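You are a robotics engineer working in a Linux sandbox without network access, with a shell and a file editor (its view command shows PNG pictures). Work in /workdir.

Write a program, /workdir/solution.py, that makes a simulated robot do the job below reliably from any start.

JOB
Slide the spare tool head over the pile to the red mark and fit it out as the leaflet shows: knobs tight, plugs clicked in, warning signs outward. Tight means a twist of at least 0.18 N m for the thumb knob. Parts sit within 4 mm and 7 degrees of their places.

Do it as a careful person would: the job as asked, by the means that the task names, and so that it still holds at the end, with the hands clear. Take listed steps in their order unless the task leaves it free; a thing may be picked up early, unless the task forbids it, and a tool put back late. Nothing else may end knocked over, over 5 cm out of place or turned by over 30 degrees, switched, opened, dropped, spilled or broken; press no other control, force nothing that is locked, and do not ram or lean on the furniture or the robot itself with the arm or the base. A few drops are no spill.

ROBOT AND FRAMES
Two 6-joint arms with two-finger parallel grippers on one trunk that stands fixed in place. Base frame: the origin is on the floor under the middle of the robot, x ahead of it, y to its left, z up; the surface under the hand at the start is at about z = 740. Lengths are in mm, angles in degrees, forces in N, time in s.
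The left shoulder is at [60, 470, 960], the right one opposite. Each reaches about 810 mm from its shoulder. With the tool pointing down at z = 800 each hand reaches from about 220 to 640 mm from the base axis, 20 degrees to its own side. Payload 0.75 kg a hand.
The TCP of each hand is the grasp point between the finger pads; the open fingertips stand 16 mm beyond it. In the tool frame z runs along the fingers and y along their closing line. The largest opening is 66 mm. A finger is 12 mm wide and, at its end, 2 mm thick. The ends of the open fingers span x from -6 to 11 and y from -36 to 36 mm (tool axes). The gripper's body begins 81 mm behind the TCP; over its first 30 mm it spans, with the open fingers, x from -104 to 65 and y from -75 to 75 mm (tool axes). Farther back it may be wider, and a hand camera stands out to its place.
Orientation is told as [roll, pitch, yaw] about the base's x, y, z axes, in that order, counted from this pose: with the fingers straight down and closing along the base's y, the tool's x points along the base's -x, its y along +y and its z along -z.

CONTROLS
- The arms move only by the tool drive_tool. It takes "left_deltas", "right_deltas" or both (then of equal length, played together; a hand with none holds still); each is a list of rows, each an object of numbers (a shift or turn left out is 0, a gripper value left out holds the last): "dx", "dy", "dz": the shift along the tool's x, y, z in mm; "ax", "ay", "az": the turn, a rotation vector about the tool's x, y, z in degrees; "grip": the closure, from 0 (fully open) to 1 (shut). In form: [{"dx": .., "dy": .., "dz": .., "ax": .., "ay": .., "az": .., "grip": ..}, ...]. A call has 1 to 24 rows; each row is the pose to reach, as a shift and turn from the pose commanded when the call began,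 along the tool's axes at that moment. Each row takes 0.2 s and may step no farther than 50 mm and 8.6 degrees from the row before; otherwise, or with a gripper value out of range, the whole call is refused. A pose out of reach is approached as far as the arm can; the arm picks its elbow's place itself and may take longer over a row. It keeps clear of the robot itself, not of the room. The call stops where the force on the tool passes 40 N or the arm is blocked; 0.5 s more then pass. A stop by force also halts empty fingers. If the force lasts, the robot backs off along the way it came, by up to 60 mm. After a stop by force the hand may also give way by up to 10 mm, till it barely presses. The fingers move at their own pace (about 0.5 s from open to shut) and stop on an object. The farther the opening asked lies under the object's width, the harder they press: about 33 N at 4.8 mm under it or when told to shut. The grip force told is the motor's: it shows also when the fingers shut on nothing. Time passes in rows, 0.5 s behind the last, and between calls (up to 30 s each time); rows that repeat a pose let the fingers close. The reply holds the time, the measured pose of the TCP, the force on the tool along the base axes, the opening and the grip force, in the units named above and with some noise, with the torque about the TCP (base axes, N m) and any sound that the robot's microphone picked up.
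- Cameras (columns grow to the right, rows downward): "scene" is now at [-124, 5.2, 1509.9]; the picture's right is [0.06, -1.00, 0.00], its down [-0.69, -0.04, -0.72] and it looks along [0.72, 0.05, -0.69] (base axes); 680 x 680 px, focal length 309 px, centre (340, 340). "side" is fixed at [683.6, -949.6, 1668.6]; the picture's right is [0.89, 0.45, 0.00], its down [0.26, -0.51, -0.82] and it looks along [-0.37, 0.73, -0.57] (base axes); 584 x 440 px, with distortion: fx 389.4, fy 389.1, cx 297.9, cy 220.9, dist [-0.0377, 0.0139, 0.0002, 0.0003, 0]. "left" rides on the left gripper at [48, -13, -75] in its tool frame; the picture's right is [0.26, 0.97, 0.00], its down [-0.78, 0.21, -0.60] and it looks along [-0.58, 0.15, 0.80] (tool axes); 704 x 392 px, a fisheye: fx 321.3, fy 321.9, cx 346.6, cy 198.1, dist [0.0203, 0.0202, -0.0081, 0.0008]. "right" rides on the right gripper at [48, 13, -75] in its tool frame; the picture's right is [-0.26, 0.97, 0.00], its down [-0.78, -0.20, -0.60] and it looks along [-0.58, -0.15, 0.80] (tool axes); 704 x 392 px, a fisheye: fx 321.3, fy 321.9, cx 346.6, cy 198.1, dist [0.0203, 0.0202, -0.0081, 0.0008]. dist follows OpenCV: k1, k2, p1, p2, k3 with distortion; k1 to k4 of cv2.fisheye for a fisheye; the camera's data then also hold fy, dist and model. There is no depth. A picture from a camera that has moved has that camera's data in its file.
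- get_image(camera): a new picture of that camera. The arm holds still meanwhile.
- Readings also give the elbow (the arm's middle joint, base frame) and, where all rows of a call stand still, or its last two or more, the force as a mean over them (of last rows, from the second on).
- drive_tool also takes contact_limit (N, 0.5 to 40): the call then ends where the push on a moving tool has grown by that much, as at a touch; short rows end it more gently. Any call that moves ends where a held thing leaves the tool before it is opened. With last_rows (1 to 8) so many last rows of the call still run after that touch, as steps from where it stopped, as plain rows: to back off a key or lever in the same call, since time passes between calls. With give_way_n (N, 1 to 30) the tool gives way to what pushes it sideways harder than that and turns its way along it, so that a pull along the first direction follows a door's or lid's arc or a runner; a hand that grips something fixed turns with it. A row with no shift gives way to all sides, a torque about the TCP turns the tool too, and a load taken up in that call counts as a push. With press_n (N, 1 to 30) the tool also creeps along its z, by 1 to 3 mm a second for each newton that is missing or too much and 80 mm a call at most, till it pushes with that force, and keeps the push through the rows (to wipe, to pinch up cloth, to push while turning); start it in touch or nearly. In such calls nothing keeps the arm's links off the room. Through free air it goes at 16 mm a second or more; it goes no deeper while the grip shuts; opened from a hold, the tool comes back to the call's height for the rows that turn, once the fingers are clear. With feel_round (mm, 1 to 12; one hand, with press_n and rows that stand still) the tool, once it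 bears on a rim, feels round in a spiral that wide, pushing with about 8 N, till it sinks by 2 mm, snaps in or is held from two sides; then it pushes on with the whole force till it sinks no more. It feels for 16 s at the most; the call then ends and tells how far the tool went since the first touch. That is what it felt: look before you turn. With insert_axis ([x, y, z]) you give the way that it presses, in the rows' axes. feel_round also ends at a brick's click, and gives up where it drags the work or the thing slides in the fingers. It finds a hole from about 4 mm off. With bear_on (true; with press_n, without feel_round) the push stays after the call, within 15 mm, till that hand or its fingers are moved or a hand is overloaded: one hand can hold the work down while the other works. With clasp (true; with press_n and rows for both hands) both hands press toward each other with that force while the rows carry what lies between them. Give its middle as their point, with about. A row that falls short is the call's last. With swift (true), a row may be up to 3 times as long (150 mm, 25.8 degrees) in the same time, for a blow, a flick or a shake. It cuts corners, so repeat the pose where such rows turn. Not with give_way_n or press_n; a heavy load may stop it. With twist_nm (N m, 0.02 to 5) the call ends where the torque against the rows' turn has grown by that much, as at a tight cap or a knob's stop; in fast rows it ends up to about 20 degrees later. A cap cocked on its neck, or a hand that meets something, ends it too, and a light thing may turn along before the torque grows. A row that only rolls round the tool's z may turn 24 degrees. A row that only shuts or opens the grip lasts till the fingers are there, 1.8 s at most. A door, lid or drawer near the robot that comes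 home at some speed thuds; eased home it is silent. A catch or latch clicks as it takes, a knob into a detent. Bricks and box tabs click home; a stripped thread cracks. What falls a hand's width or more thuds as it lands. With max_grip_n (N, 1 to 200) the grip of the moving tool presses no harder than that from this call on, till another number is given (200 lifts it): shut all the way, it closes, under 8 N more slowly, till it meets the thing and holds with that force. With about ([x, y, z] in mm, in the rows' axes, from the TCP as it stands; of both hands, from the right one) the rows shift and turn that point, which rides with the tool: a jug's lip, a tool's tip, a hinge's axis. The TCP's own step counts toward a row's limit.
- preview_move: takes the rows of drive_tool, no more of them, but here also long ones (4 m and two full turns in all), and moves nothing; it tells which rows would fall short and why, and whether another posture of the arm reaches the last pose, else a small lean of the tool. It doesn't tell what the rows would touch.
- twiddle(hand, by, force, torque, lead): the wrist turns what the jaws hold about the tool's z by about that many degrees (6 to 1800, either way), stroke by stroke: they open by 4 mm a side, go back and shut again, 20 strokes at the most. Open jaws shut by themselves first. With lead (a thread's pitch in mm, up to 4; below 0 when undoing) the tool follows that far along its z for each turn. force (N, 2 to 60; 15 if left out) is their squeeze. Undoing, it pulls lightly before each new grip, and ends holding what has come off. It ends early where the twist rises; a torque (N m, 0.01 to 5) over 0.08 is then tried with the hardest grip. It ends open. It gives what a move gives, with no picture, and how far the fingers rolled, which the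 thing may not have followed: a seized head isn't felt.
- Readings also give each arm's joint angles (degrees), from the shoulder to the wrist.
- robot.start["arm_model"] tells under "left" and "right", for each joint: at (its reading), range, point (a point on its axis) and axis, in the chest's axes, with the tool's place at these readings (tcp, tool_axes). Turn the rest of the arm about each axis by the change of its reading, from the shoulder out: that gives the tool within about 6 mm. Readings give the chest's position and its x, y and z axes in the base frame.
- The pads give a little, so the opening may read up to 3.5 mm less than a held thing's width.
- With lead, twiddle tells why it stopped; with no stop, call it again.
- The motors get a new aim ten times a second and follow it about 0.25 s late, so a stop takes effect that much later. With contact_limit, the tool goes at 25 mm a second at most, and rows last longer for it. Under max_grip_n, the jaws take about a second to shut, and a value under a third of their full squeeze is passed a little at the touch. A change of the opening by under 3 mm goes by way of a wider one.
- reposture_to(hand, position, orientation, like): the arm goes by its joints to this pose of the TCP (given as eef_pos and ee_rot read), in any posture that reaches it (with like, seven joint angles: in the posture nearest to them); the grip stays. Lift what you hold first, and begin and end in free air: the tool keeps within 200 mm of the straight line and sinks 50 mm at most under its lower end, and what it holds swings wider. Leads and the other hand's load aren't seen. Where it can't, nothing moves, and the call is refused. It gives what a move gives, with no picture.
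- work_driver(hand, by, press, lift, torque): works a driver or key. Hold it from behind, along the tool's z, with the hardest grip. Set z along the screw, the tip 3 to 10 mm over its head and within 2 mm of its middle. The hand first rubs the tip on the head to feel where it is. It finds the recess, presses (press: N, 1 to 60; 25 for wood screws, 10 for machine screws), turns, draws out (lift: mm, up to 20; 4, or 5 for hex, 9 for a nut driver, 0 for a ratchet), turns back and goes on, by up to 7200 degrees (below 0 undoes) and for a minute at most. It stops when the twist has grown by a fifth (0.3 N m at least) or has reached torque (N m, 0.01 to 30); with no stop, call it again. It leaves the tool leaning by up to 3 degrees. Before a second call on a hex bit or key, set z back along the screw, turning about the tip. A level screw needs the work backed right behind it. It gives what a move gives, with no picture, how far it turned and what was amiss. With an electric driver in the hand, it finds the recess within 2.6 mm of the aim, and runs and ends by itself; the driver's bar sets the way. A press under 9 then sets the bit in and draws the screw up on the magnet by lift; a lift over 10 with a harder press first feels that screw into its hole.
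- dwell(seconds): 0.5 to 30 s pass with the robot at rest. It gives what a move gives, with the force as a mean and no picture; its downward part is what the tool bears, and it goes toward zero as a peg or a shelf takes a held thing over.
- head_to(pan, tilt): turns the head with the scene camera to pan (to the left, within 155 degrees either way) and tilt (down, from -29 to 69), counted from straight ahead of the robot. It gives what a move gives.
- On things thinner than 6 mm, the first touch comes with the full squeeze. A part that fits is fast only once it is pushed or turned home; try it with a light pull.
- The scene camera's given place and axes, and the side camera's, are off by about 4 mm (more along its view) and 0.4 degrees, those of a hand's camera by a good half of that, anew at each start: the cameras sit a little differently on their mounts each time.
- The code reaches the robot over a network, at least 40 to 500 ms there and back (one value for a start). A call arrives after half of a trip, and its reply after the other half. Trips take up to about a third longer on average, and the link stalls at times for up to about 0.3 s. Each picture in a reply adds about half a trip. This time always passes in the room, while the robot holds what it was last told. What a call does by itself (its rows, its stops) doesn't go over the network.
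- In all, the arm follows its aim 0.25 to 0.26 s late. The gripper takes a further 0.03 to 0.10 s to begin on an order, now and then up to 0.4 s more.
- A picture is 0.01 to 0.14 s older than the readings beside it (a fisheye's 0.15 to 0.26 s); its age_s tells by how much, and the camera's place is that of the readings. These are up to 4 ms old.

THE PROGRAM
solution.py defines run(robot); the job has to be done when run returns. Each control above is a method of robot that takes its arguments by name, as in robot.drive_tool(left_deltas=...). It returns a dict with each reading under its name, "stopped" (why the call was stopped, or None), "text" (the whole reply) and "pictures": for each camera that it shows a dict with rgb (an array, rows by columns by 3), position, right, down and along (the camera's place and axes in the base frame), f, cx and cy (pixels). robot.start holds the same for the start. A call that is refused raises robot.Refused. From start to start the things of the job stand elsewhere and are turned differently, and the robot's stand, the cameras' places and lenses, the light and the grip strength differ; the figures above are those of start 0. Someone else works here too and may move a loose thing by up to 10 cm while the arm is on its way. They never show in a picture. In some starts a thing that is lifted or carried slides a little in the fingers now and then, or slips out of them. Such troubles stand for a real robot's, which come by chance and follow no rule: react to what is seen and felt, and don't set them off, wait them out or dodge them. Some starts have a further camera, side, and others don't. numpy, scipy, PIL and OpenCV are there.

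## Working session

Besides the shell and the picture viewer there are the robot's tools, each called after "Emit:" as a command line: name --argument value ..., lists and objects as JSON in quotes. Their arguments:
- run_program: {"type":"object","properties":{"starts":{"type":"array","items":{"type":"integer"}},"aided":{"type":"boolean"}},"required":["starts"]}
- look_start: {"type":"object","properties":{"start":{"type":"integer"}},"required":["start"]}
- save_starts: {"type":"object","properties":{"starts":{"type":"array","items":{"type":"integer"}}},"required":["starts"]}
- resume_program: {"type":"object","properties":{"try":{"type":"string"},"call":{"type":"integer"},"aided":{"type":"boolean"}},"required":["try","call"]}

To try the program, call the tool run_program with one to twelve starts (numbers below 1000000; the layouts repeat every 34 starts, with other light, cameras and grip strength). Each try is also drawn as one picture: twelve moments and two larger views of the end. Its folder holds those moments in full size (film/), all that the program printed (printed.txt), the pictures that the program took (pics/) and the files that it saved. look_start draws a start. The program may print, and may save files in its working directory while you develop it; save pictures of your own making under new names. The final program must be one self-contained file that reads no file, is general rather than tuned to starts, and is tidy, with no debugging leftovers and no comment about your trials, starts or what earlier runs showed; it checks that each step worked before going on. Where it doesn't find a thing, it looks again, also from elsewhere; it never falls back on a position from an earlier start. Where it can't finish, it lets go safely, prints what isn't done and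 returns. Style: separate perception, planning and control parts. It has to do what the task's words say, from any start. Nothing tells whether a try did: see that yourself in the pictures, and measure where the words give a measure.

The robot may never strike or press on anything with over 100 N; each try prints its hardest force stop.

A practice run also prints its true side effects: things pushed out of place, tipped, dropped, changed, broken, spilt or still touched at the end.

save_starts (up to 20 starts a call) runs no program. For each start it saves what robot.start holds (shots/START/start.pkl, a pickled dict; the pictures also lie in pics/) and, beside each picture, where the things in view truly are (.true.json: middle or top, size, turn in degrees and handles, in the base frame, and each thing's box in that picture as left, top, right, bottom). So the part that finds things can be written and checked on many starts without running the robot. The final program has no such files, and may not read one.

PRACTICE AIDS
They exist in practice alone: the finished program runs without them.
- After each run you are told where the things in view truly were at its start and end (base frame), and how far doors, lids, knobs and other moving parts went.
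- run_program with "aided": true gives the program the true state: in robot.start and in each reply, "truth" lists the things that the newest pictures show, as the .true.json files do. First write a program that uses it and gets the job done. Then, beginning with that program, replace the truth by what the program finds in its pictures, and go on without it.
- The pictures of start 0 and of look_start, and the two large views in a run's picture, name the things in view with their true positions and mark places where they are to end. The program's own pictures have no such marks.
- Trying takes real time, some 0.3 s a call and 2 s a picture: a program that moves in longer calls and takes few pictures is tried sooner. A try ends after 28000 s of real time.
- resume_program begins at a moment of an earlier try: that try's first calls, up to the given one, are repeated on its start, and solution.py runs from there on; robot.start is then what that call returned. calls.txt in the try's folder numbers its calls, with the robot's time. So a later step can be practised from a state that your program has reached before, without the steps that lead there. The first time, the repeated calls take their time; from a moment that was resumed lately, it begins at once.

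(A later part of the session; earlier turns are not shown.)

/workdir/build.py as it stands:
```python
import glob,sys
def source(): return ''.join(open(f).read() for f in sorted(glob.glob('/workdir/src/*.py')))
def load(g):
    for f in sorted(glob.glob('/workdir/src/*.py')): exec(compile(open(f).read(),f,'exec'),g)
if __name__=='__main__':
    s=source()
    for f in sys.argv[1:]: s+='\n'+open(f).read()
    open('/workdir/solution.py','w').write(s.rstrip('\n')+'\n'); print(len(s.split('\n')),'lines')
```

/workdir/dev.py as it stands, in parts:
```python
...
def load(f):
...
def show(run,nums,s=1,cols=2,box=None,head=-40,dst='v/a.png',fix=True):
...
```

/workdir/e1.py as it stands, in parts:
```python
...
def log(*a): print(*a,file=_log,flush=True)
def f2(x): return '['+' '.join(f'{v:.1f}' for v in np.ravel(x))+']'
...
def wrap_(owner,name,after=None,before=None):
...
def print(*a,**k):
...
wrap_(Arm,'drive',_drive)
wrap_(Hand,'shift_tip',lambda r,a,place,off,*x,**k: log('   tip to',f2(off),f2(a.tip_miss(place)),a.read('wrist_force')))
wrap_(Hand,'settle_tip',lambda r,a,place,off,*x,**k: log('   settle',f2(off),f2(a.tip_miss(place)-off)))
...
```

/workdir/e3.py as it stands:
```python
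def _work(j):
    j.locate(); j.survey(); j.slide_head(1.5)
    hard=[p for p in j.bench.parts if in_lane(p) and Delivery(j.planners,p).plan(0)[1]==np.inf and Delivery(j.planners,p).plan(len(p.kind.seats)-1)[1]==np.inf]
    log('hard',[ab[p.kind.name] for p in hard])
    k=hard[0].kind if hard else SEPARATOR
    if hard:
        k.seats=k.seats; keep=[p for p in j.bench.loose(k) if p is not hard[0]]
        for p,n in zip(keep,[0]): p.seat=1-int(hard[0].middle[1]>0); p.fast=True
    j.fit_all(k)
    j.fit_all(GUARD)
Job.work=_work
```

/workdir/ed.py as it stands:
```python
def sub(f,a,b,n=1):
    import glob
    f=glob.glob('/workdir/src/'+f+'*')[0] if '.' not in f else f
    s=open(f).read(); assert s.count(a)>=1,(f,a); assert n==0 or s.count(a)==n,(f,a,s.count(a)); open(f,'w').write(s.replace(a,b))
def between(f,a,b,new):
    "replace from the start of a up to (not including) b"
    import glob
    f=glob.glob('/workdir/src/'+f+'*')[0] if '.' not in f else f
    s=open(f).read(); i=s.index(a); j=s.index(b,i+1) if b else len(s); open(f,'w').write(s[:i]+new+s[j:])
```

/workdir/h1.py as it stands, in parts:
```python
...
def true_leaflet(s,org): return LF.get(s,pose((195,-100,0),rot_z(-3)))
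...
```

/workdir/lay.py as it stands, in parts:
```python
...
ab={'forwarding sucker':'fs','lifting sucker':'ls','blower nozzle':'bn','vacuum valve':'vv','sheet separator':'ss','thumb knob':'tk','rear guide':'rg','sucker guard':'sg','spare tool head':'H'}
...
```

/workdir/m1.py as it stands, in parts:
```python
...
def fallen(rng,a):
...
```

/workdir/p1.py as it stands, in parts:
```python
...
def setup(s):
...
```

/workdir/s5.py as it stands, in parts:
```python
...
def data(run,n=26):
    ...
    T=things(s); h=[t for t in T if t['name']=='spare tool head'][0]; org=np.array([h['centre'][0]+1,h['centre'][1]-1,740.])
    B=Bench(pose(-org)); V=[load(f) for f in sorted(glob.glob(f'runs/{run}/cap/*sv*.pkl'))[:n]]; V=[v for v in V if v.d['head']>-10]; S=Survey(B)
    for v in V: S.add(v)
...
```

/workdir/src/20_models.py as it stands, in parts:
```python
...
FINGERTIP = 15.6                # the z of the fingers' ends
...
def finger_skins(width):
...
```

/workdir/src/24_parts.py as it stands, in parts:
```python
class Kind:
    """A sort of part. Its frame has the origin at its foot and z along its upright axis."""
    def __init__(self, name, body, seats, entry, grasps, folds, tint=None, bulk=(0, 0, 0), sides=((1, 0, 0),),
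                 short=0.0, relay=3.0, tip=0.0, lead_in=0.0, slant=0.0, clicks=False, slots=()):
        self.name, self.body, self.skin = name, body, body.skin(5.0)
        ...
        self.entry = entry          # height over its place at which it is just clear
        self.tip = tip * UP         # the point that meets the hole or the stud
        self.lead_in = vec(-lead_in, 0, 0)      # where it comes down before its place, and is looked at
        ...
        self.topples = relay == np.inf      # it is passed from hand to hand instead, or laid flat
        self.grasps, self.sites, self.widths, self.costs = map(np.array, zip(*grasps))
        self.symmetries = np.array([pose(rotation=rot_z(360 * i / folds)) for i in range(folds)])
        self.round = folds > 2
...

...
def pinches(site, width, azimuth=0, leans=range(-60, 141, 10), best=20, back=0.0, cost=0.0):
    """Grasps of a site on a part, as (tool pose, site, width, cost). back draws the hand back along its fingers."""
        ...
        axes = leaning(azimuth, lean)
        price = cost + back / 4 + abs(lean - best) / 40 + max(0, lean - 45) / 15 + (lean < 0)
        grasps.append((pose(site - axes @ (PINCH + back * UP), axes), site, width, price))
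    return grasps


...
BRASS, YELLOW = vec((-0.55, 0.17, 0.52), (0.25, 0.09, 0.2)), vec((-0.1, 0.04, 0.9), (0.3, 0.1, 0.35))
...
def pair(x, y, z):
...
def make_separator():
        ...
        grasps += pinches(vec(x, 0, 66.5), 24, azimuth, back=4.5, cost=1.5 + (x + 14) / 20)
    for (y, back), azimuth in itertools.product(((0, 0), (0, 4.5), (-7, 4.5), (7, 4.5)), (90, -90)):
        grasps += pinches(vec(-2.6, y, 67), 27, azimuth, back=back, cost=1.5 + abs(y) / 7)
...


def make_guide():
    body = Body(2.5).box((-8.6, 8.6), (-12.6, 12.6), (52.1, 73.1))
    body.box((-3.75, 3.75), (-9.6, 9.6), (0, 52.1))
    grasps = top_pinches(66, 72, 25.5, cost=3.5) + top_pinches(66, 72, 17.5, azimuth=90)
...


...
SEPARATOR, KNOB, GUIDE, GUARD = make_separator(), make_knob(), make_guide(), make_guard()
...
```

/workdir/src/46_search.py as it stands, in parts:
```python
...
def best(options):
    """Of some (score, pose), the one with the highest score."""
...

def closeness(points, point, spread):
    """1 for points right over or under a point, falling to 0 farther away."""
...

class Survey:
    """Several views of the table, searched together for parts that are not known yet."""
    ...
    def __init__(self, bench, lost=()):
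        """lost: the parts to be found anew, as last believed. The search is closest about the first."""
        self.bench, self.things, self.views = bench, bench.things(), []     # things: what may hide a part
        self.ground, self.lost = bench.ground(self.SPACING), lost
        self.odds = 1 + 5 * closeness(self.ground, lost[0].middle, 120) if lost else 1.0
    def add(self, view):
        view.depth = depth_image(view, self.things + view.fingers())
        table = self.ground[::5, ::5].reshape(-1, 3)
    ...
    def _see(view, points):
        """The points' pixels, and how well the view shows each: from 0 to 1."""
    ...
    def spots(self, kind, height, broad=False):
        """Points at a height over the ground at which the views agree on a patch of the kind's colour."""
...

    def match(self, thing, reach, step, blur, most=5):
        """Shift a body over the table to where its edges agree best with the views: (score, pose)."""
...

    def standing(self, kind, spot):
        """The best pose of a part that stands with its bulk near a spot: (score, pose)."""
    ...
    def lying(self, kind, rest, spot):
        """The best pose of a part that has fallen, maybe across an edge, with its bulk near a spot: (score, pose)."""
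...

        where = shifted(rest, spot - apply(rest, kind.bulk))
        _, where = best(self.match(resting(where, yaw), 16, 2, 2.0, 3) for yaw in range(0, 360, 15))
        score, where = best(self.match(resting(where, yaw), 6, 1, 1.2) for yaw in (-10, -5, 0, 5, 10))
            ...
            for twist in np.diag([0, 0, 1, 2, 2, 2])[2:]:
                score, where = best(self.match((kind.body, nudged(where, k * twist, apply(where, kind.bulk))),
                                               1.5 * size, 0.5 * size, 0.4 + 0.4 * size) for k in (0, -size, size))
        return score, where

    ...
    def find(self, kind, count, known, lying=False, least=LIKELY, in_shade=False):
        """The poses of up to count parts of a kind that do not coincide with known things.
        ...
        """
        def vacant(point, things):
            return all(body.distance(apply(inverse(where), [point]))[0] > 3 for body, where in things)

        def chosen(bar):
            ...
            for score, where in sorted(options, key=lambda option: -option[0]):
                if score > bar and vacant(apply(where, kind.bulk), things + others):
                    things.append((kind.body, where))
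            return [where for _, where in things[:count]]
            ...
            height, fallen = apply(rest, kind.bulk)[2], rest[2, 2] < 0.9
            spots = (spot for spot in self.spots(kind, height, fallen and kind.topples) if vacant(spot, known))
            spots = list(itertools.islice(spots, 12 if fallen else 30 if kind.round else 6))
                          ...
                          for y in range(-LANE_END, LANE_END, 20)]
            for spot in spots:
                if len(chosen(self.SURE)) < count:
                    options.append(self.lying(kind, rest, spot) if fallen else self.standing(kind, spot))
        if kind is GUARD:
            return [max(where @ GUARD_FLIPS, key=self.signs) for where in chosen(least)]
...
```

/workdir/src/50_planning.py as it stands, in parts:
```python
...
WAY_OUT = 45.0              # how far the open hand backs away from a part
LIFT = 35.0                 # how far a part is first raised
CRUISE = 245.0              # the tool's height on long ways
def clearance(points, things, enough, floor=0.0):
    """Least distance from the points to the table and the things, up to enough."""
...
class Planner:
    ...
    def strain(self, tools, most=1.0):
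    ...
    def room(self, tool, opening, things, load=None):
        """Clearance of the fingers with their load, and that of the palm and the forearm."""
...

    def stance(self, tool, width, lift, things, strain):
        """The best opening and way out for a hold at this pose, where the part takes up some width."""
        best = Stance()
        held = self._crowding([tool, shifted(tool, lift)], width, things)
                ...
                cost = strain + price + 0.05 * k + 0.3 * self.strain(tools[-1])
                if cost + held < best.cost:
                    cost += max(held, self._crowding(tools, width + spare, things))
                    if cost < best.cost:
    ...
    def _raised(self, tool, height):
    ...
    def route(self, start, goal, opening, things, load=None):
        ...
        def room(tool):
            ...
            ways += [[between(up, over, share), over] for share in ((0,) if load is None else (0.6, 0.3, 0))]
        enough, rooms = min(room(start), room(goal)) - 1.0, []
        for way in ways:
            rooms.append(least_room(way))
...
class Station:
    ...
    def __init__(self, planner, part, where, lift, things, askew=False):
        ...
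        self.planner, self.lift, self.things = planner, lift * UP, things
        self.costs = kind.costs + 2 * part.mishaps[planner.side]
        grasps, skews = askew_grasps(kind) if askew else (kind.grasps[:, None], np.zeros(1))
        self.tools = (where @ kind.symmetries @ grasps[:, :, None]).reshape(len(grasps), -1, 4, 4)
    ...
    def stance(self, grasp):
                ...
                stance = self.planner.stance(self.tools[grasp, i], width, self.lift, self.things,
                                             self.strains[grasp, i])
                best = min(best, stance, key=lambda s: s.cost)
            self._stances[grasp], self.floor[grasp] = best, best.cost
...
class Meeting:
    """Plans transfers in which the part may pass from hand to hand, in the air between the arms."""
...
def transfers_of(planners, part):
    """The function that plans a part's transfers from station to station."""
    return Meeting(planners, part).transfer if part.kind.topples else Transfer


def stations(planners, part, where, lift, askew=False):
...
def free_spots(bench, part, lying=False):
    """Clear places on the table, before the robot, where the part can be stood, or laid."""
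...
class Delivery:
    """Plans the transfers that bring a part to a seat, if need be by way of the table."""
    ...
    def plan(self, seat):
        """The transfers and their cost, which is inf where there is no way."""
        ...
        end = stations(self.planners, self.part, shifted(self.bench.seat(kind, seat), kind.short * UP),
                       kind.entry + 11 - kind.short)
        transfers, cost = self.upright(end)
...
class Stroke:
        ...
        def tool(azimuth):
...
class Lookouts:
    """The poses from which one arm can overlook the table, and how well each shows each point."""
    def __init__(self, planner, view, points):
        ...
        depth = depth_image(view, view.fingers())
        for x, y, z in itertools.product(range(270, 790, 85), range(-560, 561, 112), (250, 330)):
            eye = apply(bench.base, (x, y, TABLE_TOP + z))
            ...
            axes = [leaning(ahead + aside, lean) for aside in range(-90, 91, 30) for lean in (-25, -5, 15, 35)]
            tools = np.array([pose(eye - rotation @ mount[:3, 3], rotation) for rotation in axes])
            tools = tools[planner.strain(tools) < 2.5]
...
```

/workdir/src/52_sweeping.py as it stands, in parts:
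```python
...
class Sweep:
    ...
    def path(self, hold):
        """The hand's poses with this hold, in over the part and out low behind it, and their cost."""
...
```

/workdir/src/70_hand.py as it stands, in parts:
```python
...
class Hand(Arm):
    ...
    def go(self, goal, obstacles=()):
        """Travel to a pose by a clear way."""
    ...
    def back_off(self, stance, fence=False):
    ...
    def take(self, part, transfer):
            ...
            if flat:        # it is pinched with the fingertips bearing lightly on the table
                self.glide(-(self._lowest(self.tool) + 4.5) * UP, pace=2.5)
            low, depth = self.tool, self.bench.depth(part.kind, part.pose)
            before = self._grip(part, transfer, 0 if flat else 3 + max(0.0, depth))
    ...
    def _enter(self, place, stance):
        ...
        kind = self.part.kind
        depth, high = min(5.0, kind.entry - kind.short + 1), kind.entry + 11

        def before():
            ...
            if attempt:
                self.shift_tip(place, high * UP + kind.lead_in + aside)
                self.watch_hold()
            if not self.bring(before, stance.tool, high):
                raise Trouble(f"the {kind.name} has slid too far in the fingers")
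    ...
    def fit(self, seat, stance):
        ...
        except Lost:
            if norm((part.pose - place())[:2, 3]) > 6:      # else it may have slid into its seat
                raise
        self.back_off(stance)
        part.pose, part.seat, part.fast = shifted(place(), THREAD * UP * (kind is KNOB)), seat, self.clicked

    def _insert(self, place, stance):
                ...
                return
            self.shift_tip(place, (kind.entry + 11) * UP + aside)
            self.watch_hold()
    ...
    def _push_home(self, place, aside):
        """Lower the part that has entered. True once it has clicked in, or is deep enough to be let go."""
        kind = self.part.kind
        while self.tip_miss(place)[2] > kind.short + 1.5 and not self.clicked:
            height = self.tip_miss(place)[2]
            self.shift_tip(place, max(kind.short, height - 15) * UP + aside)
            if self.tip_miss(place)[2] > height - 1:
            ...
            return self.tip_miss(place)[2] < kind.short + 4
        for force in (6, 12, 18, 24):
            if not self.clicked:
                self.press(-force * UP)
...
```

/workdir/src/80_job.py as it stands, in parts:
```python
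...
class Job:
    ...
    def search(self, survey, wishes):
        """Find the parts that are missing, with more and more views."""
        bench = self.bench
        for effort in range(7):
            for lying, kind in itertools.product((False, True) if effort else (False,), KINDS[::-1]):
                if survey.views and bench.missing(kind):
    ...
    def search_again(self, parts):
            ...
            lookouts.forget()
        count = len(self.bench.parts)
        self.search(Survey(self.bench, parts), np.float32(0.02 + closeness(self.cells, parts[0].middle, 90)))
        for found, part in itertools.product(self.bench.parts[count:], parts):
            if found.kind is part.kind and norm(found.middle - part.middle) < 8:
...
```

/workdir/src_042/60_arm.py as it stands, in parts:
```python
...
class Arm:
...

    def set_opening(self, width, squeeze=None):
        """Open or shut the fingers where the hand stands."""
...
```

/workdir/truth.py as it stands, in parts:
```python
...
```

```bash
cd /workdir && cp -r src src_044 && cat > ed10.py <<'E'
from ed import *
# kinds
sub('24','''                 short=0.0, relay=3.0, tip=0.0, lead_in=0.0, slant=0.0, clicks=False, slots=()):''',
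 '''                 short=0.0, relay=3.0, tip=0.0, over=11.0, lead_in=0.0, slant=0.0, clicks=False, slots=(), frail=()):''')
sub('24','''        self.tip = tip * UP ''','''        self.high = entry + over    # the height at which it is brought
        self.tip = tip * UP ''')
sub('24','''map(np.array, zip(*grasps))
''','''map(np.array, zip(*grasps, *frail))
        self.frail = np.arange(len(self.grasps)) >= len(grasps)     # grasps that seldom hold a part that lies
''')
between('24','''    for (y, back), azimuth in itertools.product(((0, 0)''','''

def make_guide''','''    for z, azimuth, sense in itertools.product((28, 38), (90, -90), (1, -1)):       # by its web, from the side
        grasps += pinches(vec(-14.65, 0, z), 3.1, azimuth, sense * np.arange(50, 101, 10), 90 * sense, 3)
    by_ends = [grasp for (y, back), azimuth in itertools.product(((0, 0), (0, 4.5), (-7, 4.5), (7, 4.5)), (90, -90))
               for grasp in pinches(vec(-2.6, y, 67), 27, azimuth, range(-60, 71, 10), 20, back, 1.5 + abs(y) / 7)]
    return Kind("sheet separator", body, pair(-58.1, 86, PLATE_TOP - 65.3), STUD_TOP - PLATE_TOP,
                grasps, 1, YELLOW, (-10, 0, 60), [(1, 0, 0), (-1, 0, 0), (0, 1, 0), (0, -1, 0)],
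                short=9.5, tip=65.3, over=19, lead_in=14, slant=2.5, frail=by_ends)
''')
sub('24','''        price = cost + back / 4 + abs(lean - best) / 40 + max(0, lean - 45) / 15 + (lean < 0)
''','''        price = cost + back / 4 + abs(lean - best) / 40 + (abs(best) < 45) * (max(0, lean - 45) / 15 + (lean < 0))
''')
# planning
sub('50','''    def stance(self, tool, width, lift, things, strain):
        """The best opening and way out for a hold at this pose, where the part takes up some width."""
''','''    def _brushes(self, tool, opening, way_out, things):
        """Whether the open fingers meet one of the things as they leave."""
        skin = apply(tool, finger_skins(opening))
        return clearance(np.vstack([skin + share * way_out for share in (0, 0.2, 0.4, 0.7)]), things, 2.0, -np.inf) < 1

    def stance(self, tool, width, lift, things, strain, own):
        """The best opening and way out for a hold at this pose, where the part takes up some width.

        own: the part itself, as a list of things, where it may be in the fingers' way.
        """
''')
sub('50','''                if cost + held < best.cost:
''','''                if cost + held < best.cost and not (own and self._brushes(tool, width + spare, way * WAY_OUT, own)):
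''')
sub('50','''        self.costs = kind.costs + 2 * part.mishaps[planner.side]
''','''        lying = bool(where[2, 2] < 0.9)
        self.own = [(kind.body, where)] * (lying or kind is SEPARATOR)
        self.costs = kind.costs + 2 * part.mishaps[planner.side] + 25 * kind.frail * lying
''')
sub('50','''self.strains[grasp, i])
''','''self.strains[grasp, i], self.own)
''')
sub('50','''    return Meeting(planners, part).transfer if part.kind.topples else Transfer
''','''    passes = part.kind.topples or part.kind is SEPARATOR and not part.upright
    return Meeting(planners, part).transfer if passes else Transfer
''')
sub('50','''                       kind.entry + 11 - kind.short)''','''                       kind.high - kind.short)''')
sub('50','''        enough, rooms = min(room(start), room(goal)) - 1.0, []
''','''        for way_out in (-start[:3, 2], unit(UP - start[:3, 2])):
            back = shifted(start, WAY_OUT * way_out)
            ways += [[back, self._raised(back, CRUISE), self._raised(goal, CRUISE)]] * (self.strain(back) < np.inf)
        enough, rooms = min(room(start), room(goal)) - 1.0, []
''')
between('50','''        for x, y, z in itertools.product(range(270, 790, 85)''','''            tools = np.array([pose(eye - rotation''','''        over_table = [(apply(bench.base, (x, y, TABLE_TOP + z)), range(-90, 91, 30), (-25, -5, 15, 35), (0,))
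                      for x, y, z in itertools.product(range(270, 790, 85), range(-560, 561, 112), (250, 330))]
        along_lane = [(vec(x, y, z), (-25, 0, 25), (20, 40, 60), (-120, -80, -40, 40, 80, 120))
                      for x, y, z in itertools.product((100, 135), range(-360, 321, 85), (190, 250))]
        for eye, *turns in over_table + along_lane:
            ahead = heading(eye - planner.calibration.shoulder)
            axes = [leaning(ahead + aside, lean) @ rot_z(roll) for aside, lean, roll in itertools.product(*turns)]
''')
sub('50','along_lane = [','over_lane = ['); sub('50','over_table + along_lane','over_table + over_lane')
# arm and hand
sub('60','''    def set_opening(self''','''    def touch_down(self, force):
        """Creep down till the tool bears on something with about this force."""
        for _ in range(6):
            height = self.tool[2, 3]
            self.press(-force * UP)
            if self.tool[2, 3] > height - 0.8:
                return

    def set_opening(self''')
sub('70','''                self.glide(-(self._lowest(self.tool) + 4.5) * UP, pace=2.5)
''','''                self.glide(-(self._lowest(self.tool) + 2.0) * UP, pace=2.5)
                self.touch_down(9)
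''')
sub('70','''        depth, high = min(5.0, kind.entry - kind.short + 1), kind.entry + 11
''','''        depth = min(5.0, kind.entry - kind.short + 1)
''')
sub('70','place, high * UP + kind.lead_in','place, kind.high * UP + kind.lead_in')
sub('70','stance.tool, high)','stance.tool, kind.high)')
sub('70','(kind.entry + 11) * UP + aside','kind.high * UP + aside')
sub('70','''      # else it may have slid into its seat
                raise
''','''      # else it may have slid into its seat
                self.back_off(stance)
                raise
''')
sub('70','''        """Lower the part that has entered. True once it has clicked in, or is deep enough to be let go."""
''','''        """Lower the part that has entered. True once it has clicked in, or is deep enough to be let go.

        Fingers that are nearly level would slide off a plug as they press. It is let go, to be taken anew.
        """
''')
sub('70','''        for force in (6, 12, 18, 24):
''','''        if angle_between(self.tool[:3, 2], -UP) > 62:
            return self.tip_miss(place)[2] < kind.entry / 2
        for force in (6, 12, 18, 24):
''')
# search
sub('46','''                if score > bar and vacant(apply(where, kind.bulk), things + others):
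''','''                if score > bar and all(vacant(point, things + others) for point in apply(where, [kind.bulk, kind.middle])):
''')
sub('46','''            for spot in spots:
                if len(chosen(self.SURE)) < count:
                    options.append(self.lying(kind, rest, spot) if fallen else self.standing(kind, spot))
''','''            deceptive = fallen and kind is SEPARATOR        # its two ends look alike
            for spot in spots:
                if len(chosen(self.SURE + 0.2 * deceptive)) < count:
                    options.append(self.lying(kind, rest, spot) if fallen else self.standing(kind, spot))
            if deceptive and options:
                options.append(self.lying(kind, rest, apply(best(options)[1], 2 * kind.middle - kind.bulk)))
''')
E
python ed10.py && cat > s9.py <<'E'
from s5 import *
run='044_start0'
for lo,hi,t in ((58,60,(-140,-190)),(63,65,(-136,-232)),(68,70,(-136,-238)),(73,75,(-149,-235)),(78,80,(-150,-218)),(83,85,(-154,-193)),(167,169,(-213,-194)),(172,174,None)):
    B,_,P=data(run,0); B.head=pose((0,-40,0)); B.parts=[p for p in P if p.kind is not GUARD and not (p.kind is SEPARATOR and p.middle[0]>50)]
    V=[load(f) for f in sorted(glob.glob(f'runs/{run}/cap/*sv*.pkl')) if lo<=int(f[-10:-7])<=hi]
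    S=Survey(B,[Part(SEPARATOR,pose((-100,-150,0)))])
    for v in V: S.add(v)
    t0=time.time(); r=S.find(SEPARATOR,1,B.things(),True,.42); print(lo,t,[(apply(w,(0,0,34)).round(),'up',np.round(w[2,:3],1),round(heading(w[:3,2])),round(S.match((SEPARATOR.body,w),0,1,.8)[0],2)) for w in r],round(time.time()-t0,1))
E
python s9.py; sed -n 1,30p p1.py
```

```text
58 (-140, -190) [(array([-127., -212.,   12.]), 'up', array([ 0.,  1., -0.]), -165, np.float64(0.6))] 8.9
63 (-136, -232) [(array([-144., -249.,   12.]), 'up', array([ 0.,  1., -0.]), 125, np.float64(0.65))] 19.9
68 (-136, -238) [(array([-125., -236.,    8.]), 'up', array([-0.1,  1. ,  0.1]), -43, np.float64(0.54))] 22.1
73 (-149, -235) [(array([-135., -234.,    7.]), 'up', array([-0.1,  1. ,  0.1]), -42, np.float64(0.49))] 18.0
78 (-150, -218) [(array([-151., -222.,   31.]), 'up', array([ 0.9,  0. , -0.5]), 162, np.float64(0.62))] 18.2
83 (-154, -193) [(array([-153., -197.,   30.]), 'up', array([ 0.9,  0. , -0.4]), 172, np.float64(0.63))] 18.5
167 (-213, -194) [(array([-203., -220.,   12.]), 'up', array([ 0.,  1., -0.]), -172, np.float64(0.6))] 14.8
172 None [(array([-203., -220.,   12.]), 'up', array([-0.,  1., -0.]), -173, np.float64(0.62))] 17.3
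from dev import *
from truth import things
from tw import truth_parts
from lay import ab
def setup(s):
    T=things(s); h=[t for t in T if t['name']=='spare tool head'][0]; org=np.array([h['centre'][0]+1,h['centre'][1]-1,740.])
    B=Bench(pose(-org)); B.parts=truth_parts(T,org,globals()); P=[]
    for side,y in(('left',470),('right',-470)):
        C=Calibration(Linkage((60,y,960)),pose((48,0,-75))); C.start_from(B.base); P.append(Planner(side,C,B))
    return B,P,org
def d(st): return f"{angle_between(st.tool[:3,2],-UP):.0f}/{heading(-st.tool[:2,0]):.0f}"
if __name__=='__main__':
  for s in map(int,sys.argv[1:]):
    B,P,org=setup(s); B.head=pose((0,-40,0)); t0=time.time(); out=[]
    for k in KINDS:
        while B.loose(k) and B.free_seats(k):
            r=plan_step(P,k)
            if not r: p=B.loose(k)[0]; n=B.free_seats(k)[0]; out.append(f"{ab[k.name]}{n}:FAIL{p.pose[:2,3].round()}")
            else:
                p,n,ts=r; out.append(f"{ab[k.name]}{n}:"+'+'.join(f"{t.side[0]}{t.cost:.0f}({d(t.take)}>{d(t.put)})" if t.cost>4 else t.side[0] for t in ts))
            p.pose=B.seat(k,n); p.seat=n
    print(s,org[:2],f'{time.time()-t0:.0f}s',' '.join(out),flush=True)
```

```bash
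cd /workdir && python - <<'E'
from ed import *
sub('46','''                score, where = best(self.match((kind.body, nudged(where, k * twist, apply(where, kind.bulk))),
                                               1.5 * size, 0.5 * size, 0.4 + 0.4 * size) for k in (0, -size, size))
''','''                others = [nudged(where, k * twist, apply(where, kind.bulk)) for k in (-size, size)]
                score, where = best(self.match((kind.body, other), 1.5 * size, 0.5 * size, 0.4 + 0.4 * size)
                                    for other in [where, *filter(above_ground, others)])
''')
sub('46','''        where = shifted(rest, spot - apply(rest, kind.bulk))
''','''        def above_ground(where):
            skin = apply(where, kind.skin)
            return (self.bench.grounded(skin) - skin)[:, 2].max() < 2

        where = shifted(rest, spot - apply(rest, kind.bulk))
''')
E
python s9.py > a.txt & 
cd /workdir && cat > p5.py <<'E'
"monte carlo: plans for fallen parts with details. python p5.py kind n seed"
from m1 import *
def chain(t): return (chain(t.offer)+'=>' if t.offer else '')+f"{t.side[0]}g{t.grasp}({d(t.take)}>{d(t.put)})"
rng=np.random.default_rng(int(sys.argv[3])); a=sys.argv[1]
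for i in range(int(sys.argv[2])):
    s,B,P,p=fallen(rng,a); t0=time.time(); D=Delivery(P,p)
    ts,c=D.plan(B.free_seats(p.kind)[0])
    print(s,p.middle.round(),'axis',round(heading(p.pose[:3,2])),'rest',p.pose[2,:3].round(1),f'{time.time()-t0:.0f}s cost {c:.1f}',' + '.join(map(chain,ts)),flush=True)
E
python -c "
from dev import *
print(len(SEPARATOR.grasps),SEPARATOR.frail.sum(),np.where(SEPARATOR.widths<4)[0][[0,-1]])"; timeout 500 python p5.py ss 14 1; wait; cat a.txt
```

```text
328 112 [168 215]
19 [ -93. -345.   17.] axis 175 rest [-1.   0.   0.3] 2s cost 7.8 rg21(13/-14>60/180)
2 [-135.   -9.   12.] axis -48 rest [ 0.  1. -0.] 5s cost 16.1 lg185(9/-38>40/-49)=>rg8(64/7>20/-0)
9 [ 126. -453.   12.] axis 112 rest [ 0. -1. -0.] 5s cost 9.7 rg210(41/-68>50/-50) + rg7(10/40>10/-0)
5 [ -94. -430.   12.] axis 77 rest [ 0. -1. -0.] 5s cost 10.2 rg169(31/87>60/130) + rg8(20/40>20/-0)
6 [ 210. -463.   17.] axis 64 rest [-1.   0.   0.3] 1s cost 10.0 rg12(23/76>60/-0)
18 [-184. -183.   17.] axis -85 rest [-1.   0.   0.3] 1s cost 3.8 rg9(43/-85>30/-0)
3 [ 127. -358.   12.] axis -59 rest [ 0. -1. -0.] 5s cost 13.9 rg169(34/-62>60/130) + rg8(20/40>20/-0)
9 [ 242. -410.   12.] axis -17 rest [ 0.  1. -0.] 1s cost inf 
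19 [ 136. -217.   17.] axis 137 rest [-1.   0.   0.3] 4s cost inf 
15 [-154.  -15.   12.] axis 165 rest [ 0. -1. -0.] 6s cost 14.4 rg211(31/-15>60/-50) + rg7(10/40>10/-0)
16 [-184.    4.   17.] axis -50 rest [-1.   0.   0.3] 2s cost 6.7 rg21(13/130>60/180)
13 [-154.  -42.   12.] axis 115 rest [ 0.  1. -0.] 5s cost 9.5 rg181(31/115>60/-90) + rg7(10/-0>10/-0)
13 [-107. -279.   17.] axis 48 rest [-1.   0.   0.3] 3s cost 7.2 rg13(3/48>70/-0)
1 [-150.  -55.   17.] axis -73 rest [-1.   0.   0.3] 3s cost 7.6 rg21(17/113>60/180)
58 (-140, -190) [(array([-127., -212.,   12.]), 'up', array([ 0.,  1., -0.]), -165, np.float64(0.6))] 7.3
63 (-136, -232) [(array([-144., -249.,   12.]), 'up', array([ 0.,  1., -0.]), 125, np.float64(0.65))] 16.7
68 (-136, -238) [(array([-141., -257.,   12.]), 'up', array([ 0.,  1., -0.]), 138, np.float64(0.63))] 18.5
73 (-149, -235) [(array([-135., -233.,   13.]), 'up', array([-0.1,  1. ,  0. ]), -42, np.float64(0.46))] 14.1
78 (-150, -218) [(array([-151., -222.,   31.]), 'up', array([ 0.9,  0. , -0.5]), 162, np.float64(0.62))] 14.4
83 (-154, -193) [(array([-153., -197.,   30.]), 'up', array([ 0.9,  0. , -0.4]), 172, np.float64(0.63))] 15.6
167 (-213, -194) [(array([-203., -220.,   12.]), 'up', array([ 0.,  1., -0.]), -172, np.float64(0.6))] 13.2
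172 None [(array([-203., -220.,   12.]), 'up', array([-0.,  1., -0.]), -173, np.float64(0.62))] 15.6
```

```bash
cd /workdir && python - <<'E'
from ed import *
between('46','''    def match(self''','''    def standing(self''','''    def _agreement(self, thing, shifts, blur, most):
        """For each shift of a body, the weight of its edges that the best views bear out; and that of all they show."""
        outline = apply(thing[1], thing[0].corners[::max(1, len(thing[0].corners) // 12)])
        total, weight = np.zeros(len(shifts)), 0.0
        for view in sorted(self.views, key=lambda view: -self._see(view, outline)[1].sum())[:most]:
            points, tangents = visible_edges(view, [thing])
            weights = self._see(view, points)[1] if len(points) else np.zeros(0)
            if weights.any():
                points, tangents, weights = (array[weights > 0] for array in (points, tangents, weights))
                pixels, normals = edge_normals(view, points, tangents)
                flow = np.stack([view.project(points + axis) - pixels for axis in np.eye(3)[:2]])
                total += edge_agreement(view, pixels + np.tensordot(shifts, flow, 1), normals, blur) @ weights
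                weight += weights.sum()
        return total, weight

    def match(self, thing, reach, step, blur, most=5):
        """Shift a body over the table to where its edges agree best with the views: (score, pose)."""
        shifts = shift_grid(reach, step)
        total, weight = self._agreement(thing, shifts, blur, most)
        return total.max() / (weight + 60), shifted(thing[1], (*shifts[total.argmax()], 0))

    def lacks(self, thing):
        """Whether the views show a thing's place well, and do not show it there."""
        total, weight = self._agreement(thing, shift_grid(3, 1), 1.2, 5)
        return weight > 120 and total.max() < 0.2 * weight

''')
sub('46','''def closeness(''','''def shift_grid(reach, step):
    steps = np.arange(-reach, reach + 0.1, step)
    return np.stack(np.meshgrid(steps, steps), -1).reshape(-1, 2)


def closeness(''')
E
cat > s10.py <<'E'
from s5 import *
import re
for d in sorted(glob.glob('runs/0[34]*')):
    if not os.path.exists(d+'/cap') or not os.path.exists(d+'/log.txt'): continue
    L=[l for l in open(d+'/log.txt') if l.startswith('== searched')][1:4]
    for l in L:
        w=l.split(); n,hi=int(w[2]),w[3]
        if not hi.isdigit(): continue
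        hi=int(hi); V=[load(f) for f in sorted(glob.glob(d+'/cap/*sv*.pkl')) if hi-n<int(f[-10:-7])<=hi-n+3]
        if not V or 'head' not in V[0].d: continue
        B,_,P=data(d[5:],0); B.head=pose((0,-40,0))
        there=[(m[0],vec(*map(float,m[1].split()))) for m in re.findall(r'(\w\w)\[([-\d ]+)\](?!L)',l)]
        B.parts=[p for p in P if any(a==ab[p.kind.name] and norm(x[:2]-p.pose[:2,3])<5 for a,x in there)]
        S=Survey(B)
        for v in V: S.add(v)
        o=[]
        for p in B.parts:
            t,w=S._agreement(p.thing,shift_grid(3,1),1.2,5); t2,_=S._agreement((p.kind.body,shifted(p.pose,(-14,9,0))),shift_grid(3,1),1.2,5)
            if w>50: o.append(f'{ab[p.kind.name]}:{w:.0f}/{t.max()/w:.2f}/{t2.max()/w:.2f}')
        print(d[5:],hi,' '.join(o))
E
python s10.py 2>&1 | cut -c1-220 | tail -42
```

```text
032_start19 37 rg:142/0.64/0.01 rg:53/0.67/0.09 sg:178/0.75/0.02 tk:90/0.65/-0.03
032_start19 119 vv:60/0.66/-0.01
032_start2 92 fs:89/0.56/0.07
032_start2 97 fs:95/0.55/0.07
032_start2 102 fs:86/0.54/0.10
032_start8 110 bn:84/0.55/0.10 bn:69/0.67/0.02
037_start0 44 rg:109/0.55/0.08 tk:146/0.60/0.34
037_start11 40 ls:126/0.53/0.03 fs:166/0.51/-0.06 ss:353/0.63/-0.02 ss:58/0.68/0.40 vv:65/0.71/0.16
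037_start12 53 ss:110/0.61/-0.01 tk:117/0.46/0.31
037_start12 57 ss:166/0.60/-0.02 tk:135/0.48/0.27
037_start12 61 ss:164/0.60/-0.00 tk:112/0.57/0.31
037_start7 47 rg:127/0.61/0.12 rg:126/0.64/0.18 tk:121/0.62/-0.07
037_start7 52 rg:132/0.63/0.11 rg:127/0.62/0.17 tk:104/0.64/-0.08
037_start7 69 rg:70/0.61/0.11 fs:108/0.58/-0.05 rg:57/0.51/0.25 tk:121/0.57/0.12
038_start11 37 ss:164/0.63/0.13 rg:100/0.57/-0.08 ss:397/0.65/0.04 rg:53/0.50/0.27 tk:154/0.59/-0.03 tk:63/0.46/0.02
040_start12 56 rg:160/0.56/-0.10 ss:104/0.62/0.01 rg:95/0.65/0.17 tk:86/0.56/0.16
043_start0 47 rg:110/0.56/0.03 tk:152/0.57/0.17
043_start0 97 fs:130/0.53/-0.01 bn:59/0.57/0.19 vv:64/0.77/0.03
043_start0 102 fs:110/0.55/-0.01 bn:74/0.62/0.13 vv:69/0.78/0.02
043_start11 61 fs:63/0.63/-0.11 vv:110/0.71/0.03
043_start11 85 fs:65/0.64/-0.10 vv:88/0.74/0.01
043_start12 71 ls:68/0.53/0.11 bn:61/0.79/0.22
043_start12 89 
043_start12 94 ss:100/0.63/0.06 tk:77/0.58/0.58
043_start4 66 ls:79/0.40/0.00 bn:61/0.69/0.16 vv:88/0.84/0.01
043_start4 71 ls:58/0.43/0.27 ss:74/0.72/0.04
043_start4 101 bn:57/0.70/0.14 vv:86/0.84/0.01
043_start7 51 rg:133/0.61/0.10 rg:128/0.64/0.18 tk:106/0.64/-0.02
043_start7 56 rg:131/0.61/0.13 rg:126/0.62/0.19 tk:103/0.64/-0.03
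043_start7 84 ls:68/0.61/0.01 fs:184/0.58/-0.07 bn:53/0.60/0.17 vv:61/0.76/-0.13
044_start0 46 rg:172/0.56/0.14 tk:111/0.59/0.25 tk:103/0.54/-0.03
044_start0 60 fs:66/0.51/-0.03 tk:136/0.50/0.16 vv:121/0.80/-0.01
044_start0 65 rg:145/0.56/0.03 rg:96/0.54/0.05 tk:99/0.57/0.08 tk:184/0.06/-0.10 vv:64/0.63/0.02
044_start11 58 fs:60/0.63/-0.10 vv:105/0.72/0.05
044_start11 82 fs:125/0.59/-0.05 vv:58/0.69/0.17
044_start12 145 fs:119/0.58/0.08 bn:61/0.58/0.05 tk:63/0.52/0.33
044_start4 64 ls:79/0.39/0.01 bn:54/0.69/0.14 vv:92/0.83/0.02
044_start4 83 ls:60/0.46/0.27 ss:75/0.73/0.02
044_start4 164 ls:58/0.39/0.28 ss:72/0.73/0.04
044_start7 30 ss:121/0.61/0.09 rg:126/0.63/0.34 rg:70/0.68/0.35 sg:189/0.70/0.10 tk:115/0.62/0.16
044_start7 55 rg:139/0.61/0.12 rg:126/0.61/0.18 tk:110/0.65/-0.03
044_start7 60 rg:126/0.60/0.09 rg:131/0.62/0.18 tk:106/0.67/-0.02
```

```bash
cd /workdir && python - <<'E'
from ed import *
sub('46','weight > 120 and total.max() < 0.2 * weight','weight > 70 and total.max() < 0.22 * weight')
sub('46','''        self.bench, self.things, self.views = bench, bench.things(), []     # things: what may hide a part
''','''        self.bench, self.views = bench, []
''')
sub('46','depth_image(view, self.things + view.fingers())','depth_image(view, self.bench.things() + view.fingers())')
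sub('46','''                if score > bar and all(vacant(point, things + others) for point in apply(where, [kind.bulk, kind.middle])):
''','''                if score > bar and vacant(apply(where, [kind.bulk, kind.middle]), things + others):
''')
sub('46','''        def vacant(point, things):
            return all(body.distance(apply(inverse(where), [point]))[0] > 3 for body, where in things)
''','''        def vacant(points, things):
            return all(body.distance(apply(inverse(where), points)).min() > 3 for body, where in things)
''')
sub('46','if vacant(spot, known))','if vacant([spot], known))')
sub('80','''        """Find the parts that are missing, with more and more views."""
        bench = self.bench
        for effort in range(7):
''','''        """Find the parts that are missing, or turn out to be, with more and more views."""
        bench = self.bench
        for effort in range(7):
            bench.parts = [part for part in bench.parts if part.seat is not None or not survey.lacks(part.thing)]
''')
sub('80','''        count = len(self.bench.parts)
''','')
sub('80','''itertools.product(self.bench.parts[count:], parts)''','''itertools.product(self.bench.parts, parts)''')
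E
cat > l1.py <<'E'
from h1 import *
for s,pt in ((12,(123,39)),(12,(123,-60)),(4,(119,69)),(7,(124,-145))):
    B,P,org=setup(s); B.parts=[]; B.leaflet=LEAFLET,true_leaflet(s,org)
    V=[load(f) for f in sorted(glob.glob('runs/044_start12/cap/*sv*.pkl'))[:26]]
    pts=vec(*[(*pt,z) for z in (20,45,70)])
    for p,v in zip(P,(V[3],V[20])):
        p.calibration.seen_mount=v.mount; t0=time.time(); L=Lookouts(p,v,pts); dt=time.time()-t0
        o=[]
        for w in np.eye(3):
            n,m=L.best(w); o.append(f'{m:.2f}@{L.eyes[n].round()}')
        print(s,pt,p.side,len(L.tools),f'{dt:.1f}s',o)
E
python l1.py
```

```text
12 (123, 39) left 1199 0.3s ['1.00@[100. 235. 250.]', '1.00@[100. 235. 250.]', '1.00@[100. 235. 250.]']
12 (123, 39) right 1234 0.3s ['0.65@[ 100. -275.  250.]', '0.15@[ 105. -406.  250.]', '0.82@[  20. -182.  330.]']
12 (123, -60) left 1199 0.3s ['1.00@[100. 150. 250.]', '1.00@[100. 150. 250.]', '1.00@[100. 150. 190.]']
12 (123, -60) right 1234 0.3s ['1.00@[ 100. -275.  250.]', '1.00@[ 100. -275.  250.]', '1.00@[ 100. -275.  250.]']
4 (119, 69) left 1242 0.3s ['1.00@[100. 320. 190.]', '1.00@[100. 320. 190.]', '1.00@[135. 320. 250.]']
4 (119, 69) right 1490 0.3s ['1.00@[ 100. -105.  190.]', '1.00@[ 100. -105.  190.]', '1.00@[ 135. -190.  250.]']
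7 (124, -145) left 1299 0.3s ['1.00@[100.  65. 250.]', '1.00@[100.  65. 250.]', '1.00@[135. 150. 190.]']
7 (124, -145) right 1426 0.3s ['1.00@[ 135. -275.  250.]', '1.00@[ 135. -275.  250.]', '1.00@[ 135. -275.  250.]']
```

```bash
cd /workdir && cp e3.py e3_.py && cat > e6.py <<'E'
START=int(os.getcwd().split('start')[1]); RNG=np.random.default_rng(START)
wrap_(Arm,'touch_down',lambda r,a,f:log('   touched',round(a._lowest(a.tool),1),a.read('wrist_force')))
def _bite(r,h,part,t):
    if part.kind is GUARD and t.grasp>=148: log('   bite',f2(apply(inverse(h.hold),[(2.5,23.8,FINGERTIP),(2.5,-23.8,FINGERTIP)])[:,0]))
wrap_(Hand,'take',_bite)
def lay(j,part,ok):
    D=Delivery(j.planners,part); spots=[s for s in free_spots(j.bench,part,True) if ok(s)]; RNG.shuffle(spots); best=None
    for s in spots[:25]:
        t=(Transfer if not(part.kind.topples and part.upright) else D.transfer)(D.start,stations(j.planners,part,s,LIFT))
        if best is None or t.cost<best.cost-1.5: best=t
    j.relay(part,best)
def _work6(j):
    if START in (12,): return _work(j)
    j.locate(); j.survey(); j.slide_head(1.5)
    if START in (10,13):
        for i in range(10):
            try:
                j.put_away(); lay(j,j.bench.loose(GUARD)[0],lambda s:True)
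            except Trouble as t:
                print('T',t)
                if isinstance(t,Lost): j.search_again([t.part])
        j.fit_all(GUARD)
    else:
        for p,k in zip(j.bench.loose(SEPARATOR),{15:(3,1),18:(4,2),5:(3,4)}[START]):
            try: lay(j,p,lambda s:norm(s[2,:3]-SEPARATOR.rests[k][2,:3])<.05)
            except Trouble as t: print('T',t); j.put_away()
            j.search_again([p])
        j.fit_all(SEPARATOR)
Job.work=_work6
E
python build.py e1.py e3.py e6.py && python -c "import solution"; rm -f log.txt
```

```text
3123 linesTraceback (most recent call last):
  File "<string>", line 1, in <module>
    import solution
  File "/workdir/solution.py", line 3094, in <module>
    START=int(os.getcwd().split('start')[1]); RNG=np.random.default_rng(START)
              ~~~~~~~~~~~~~~~~~~~~~~~~~~^^^
IndexError: list index out of range
```

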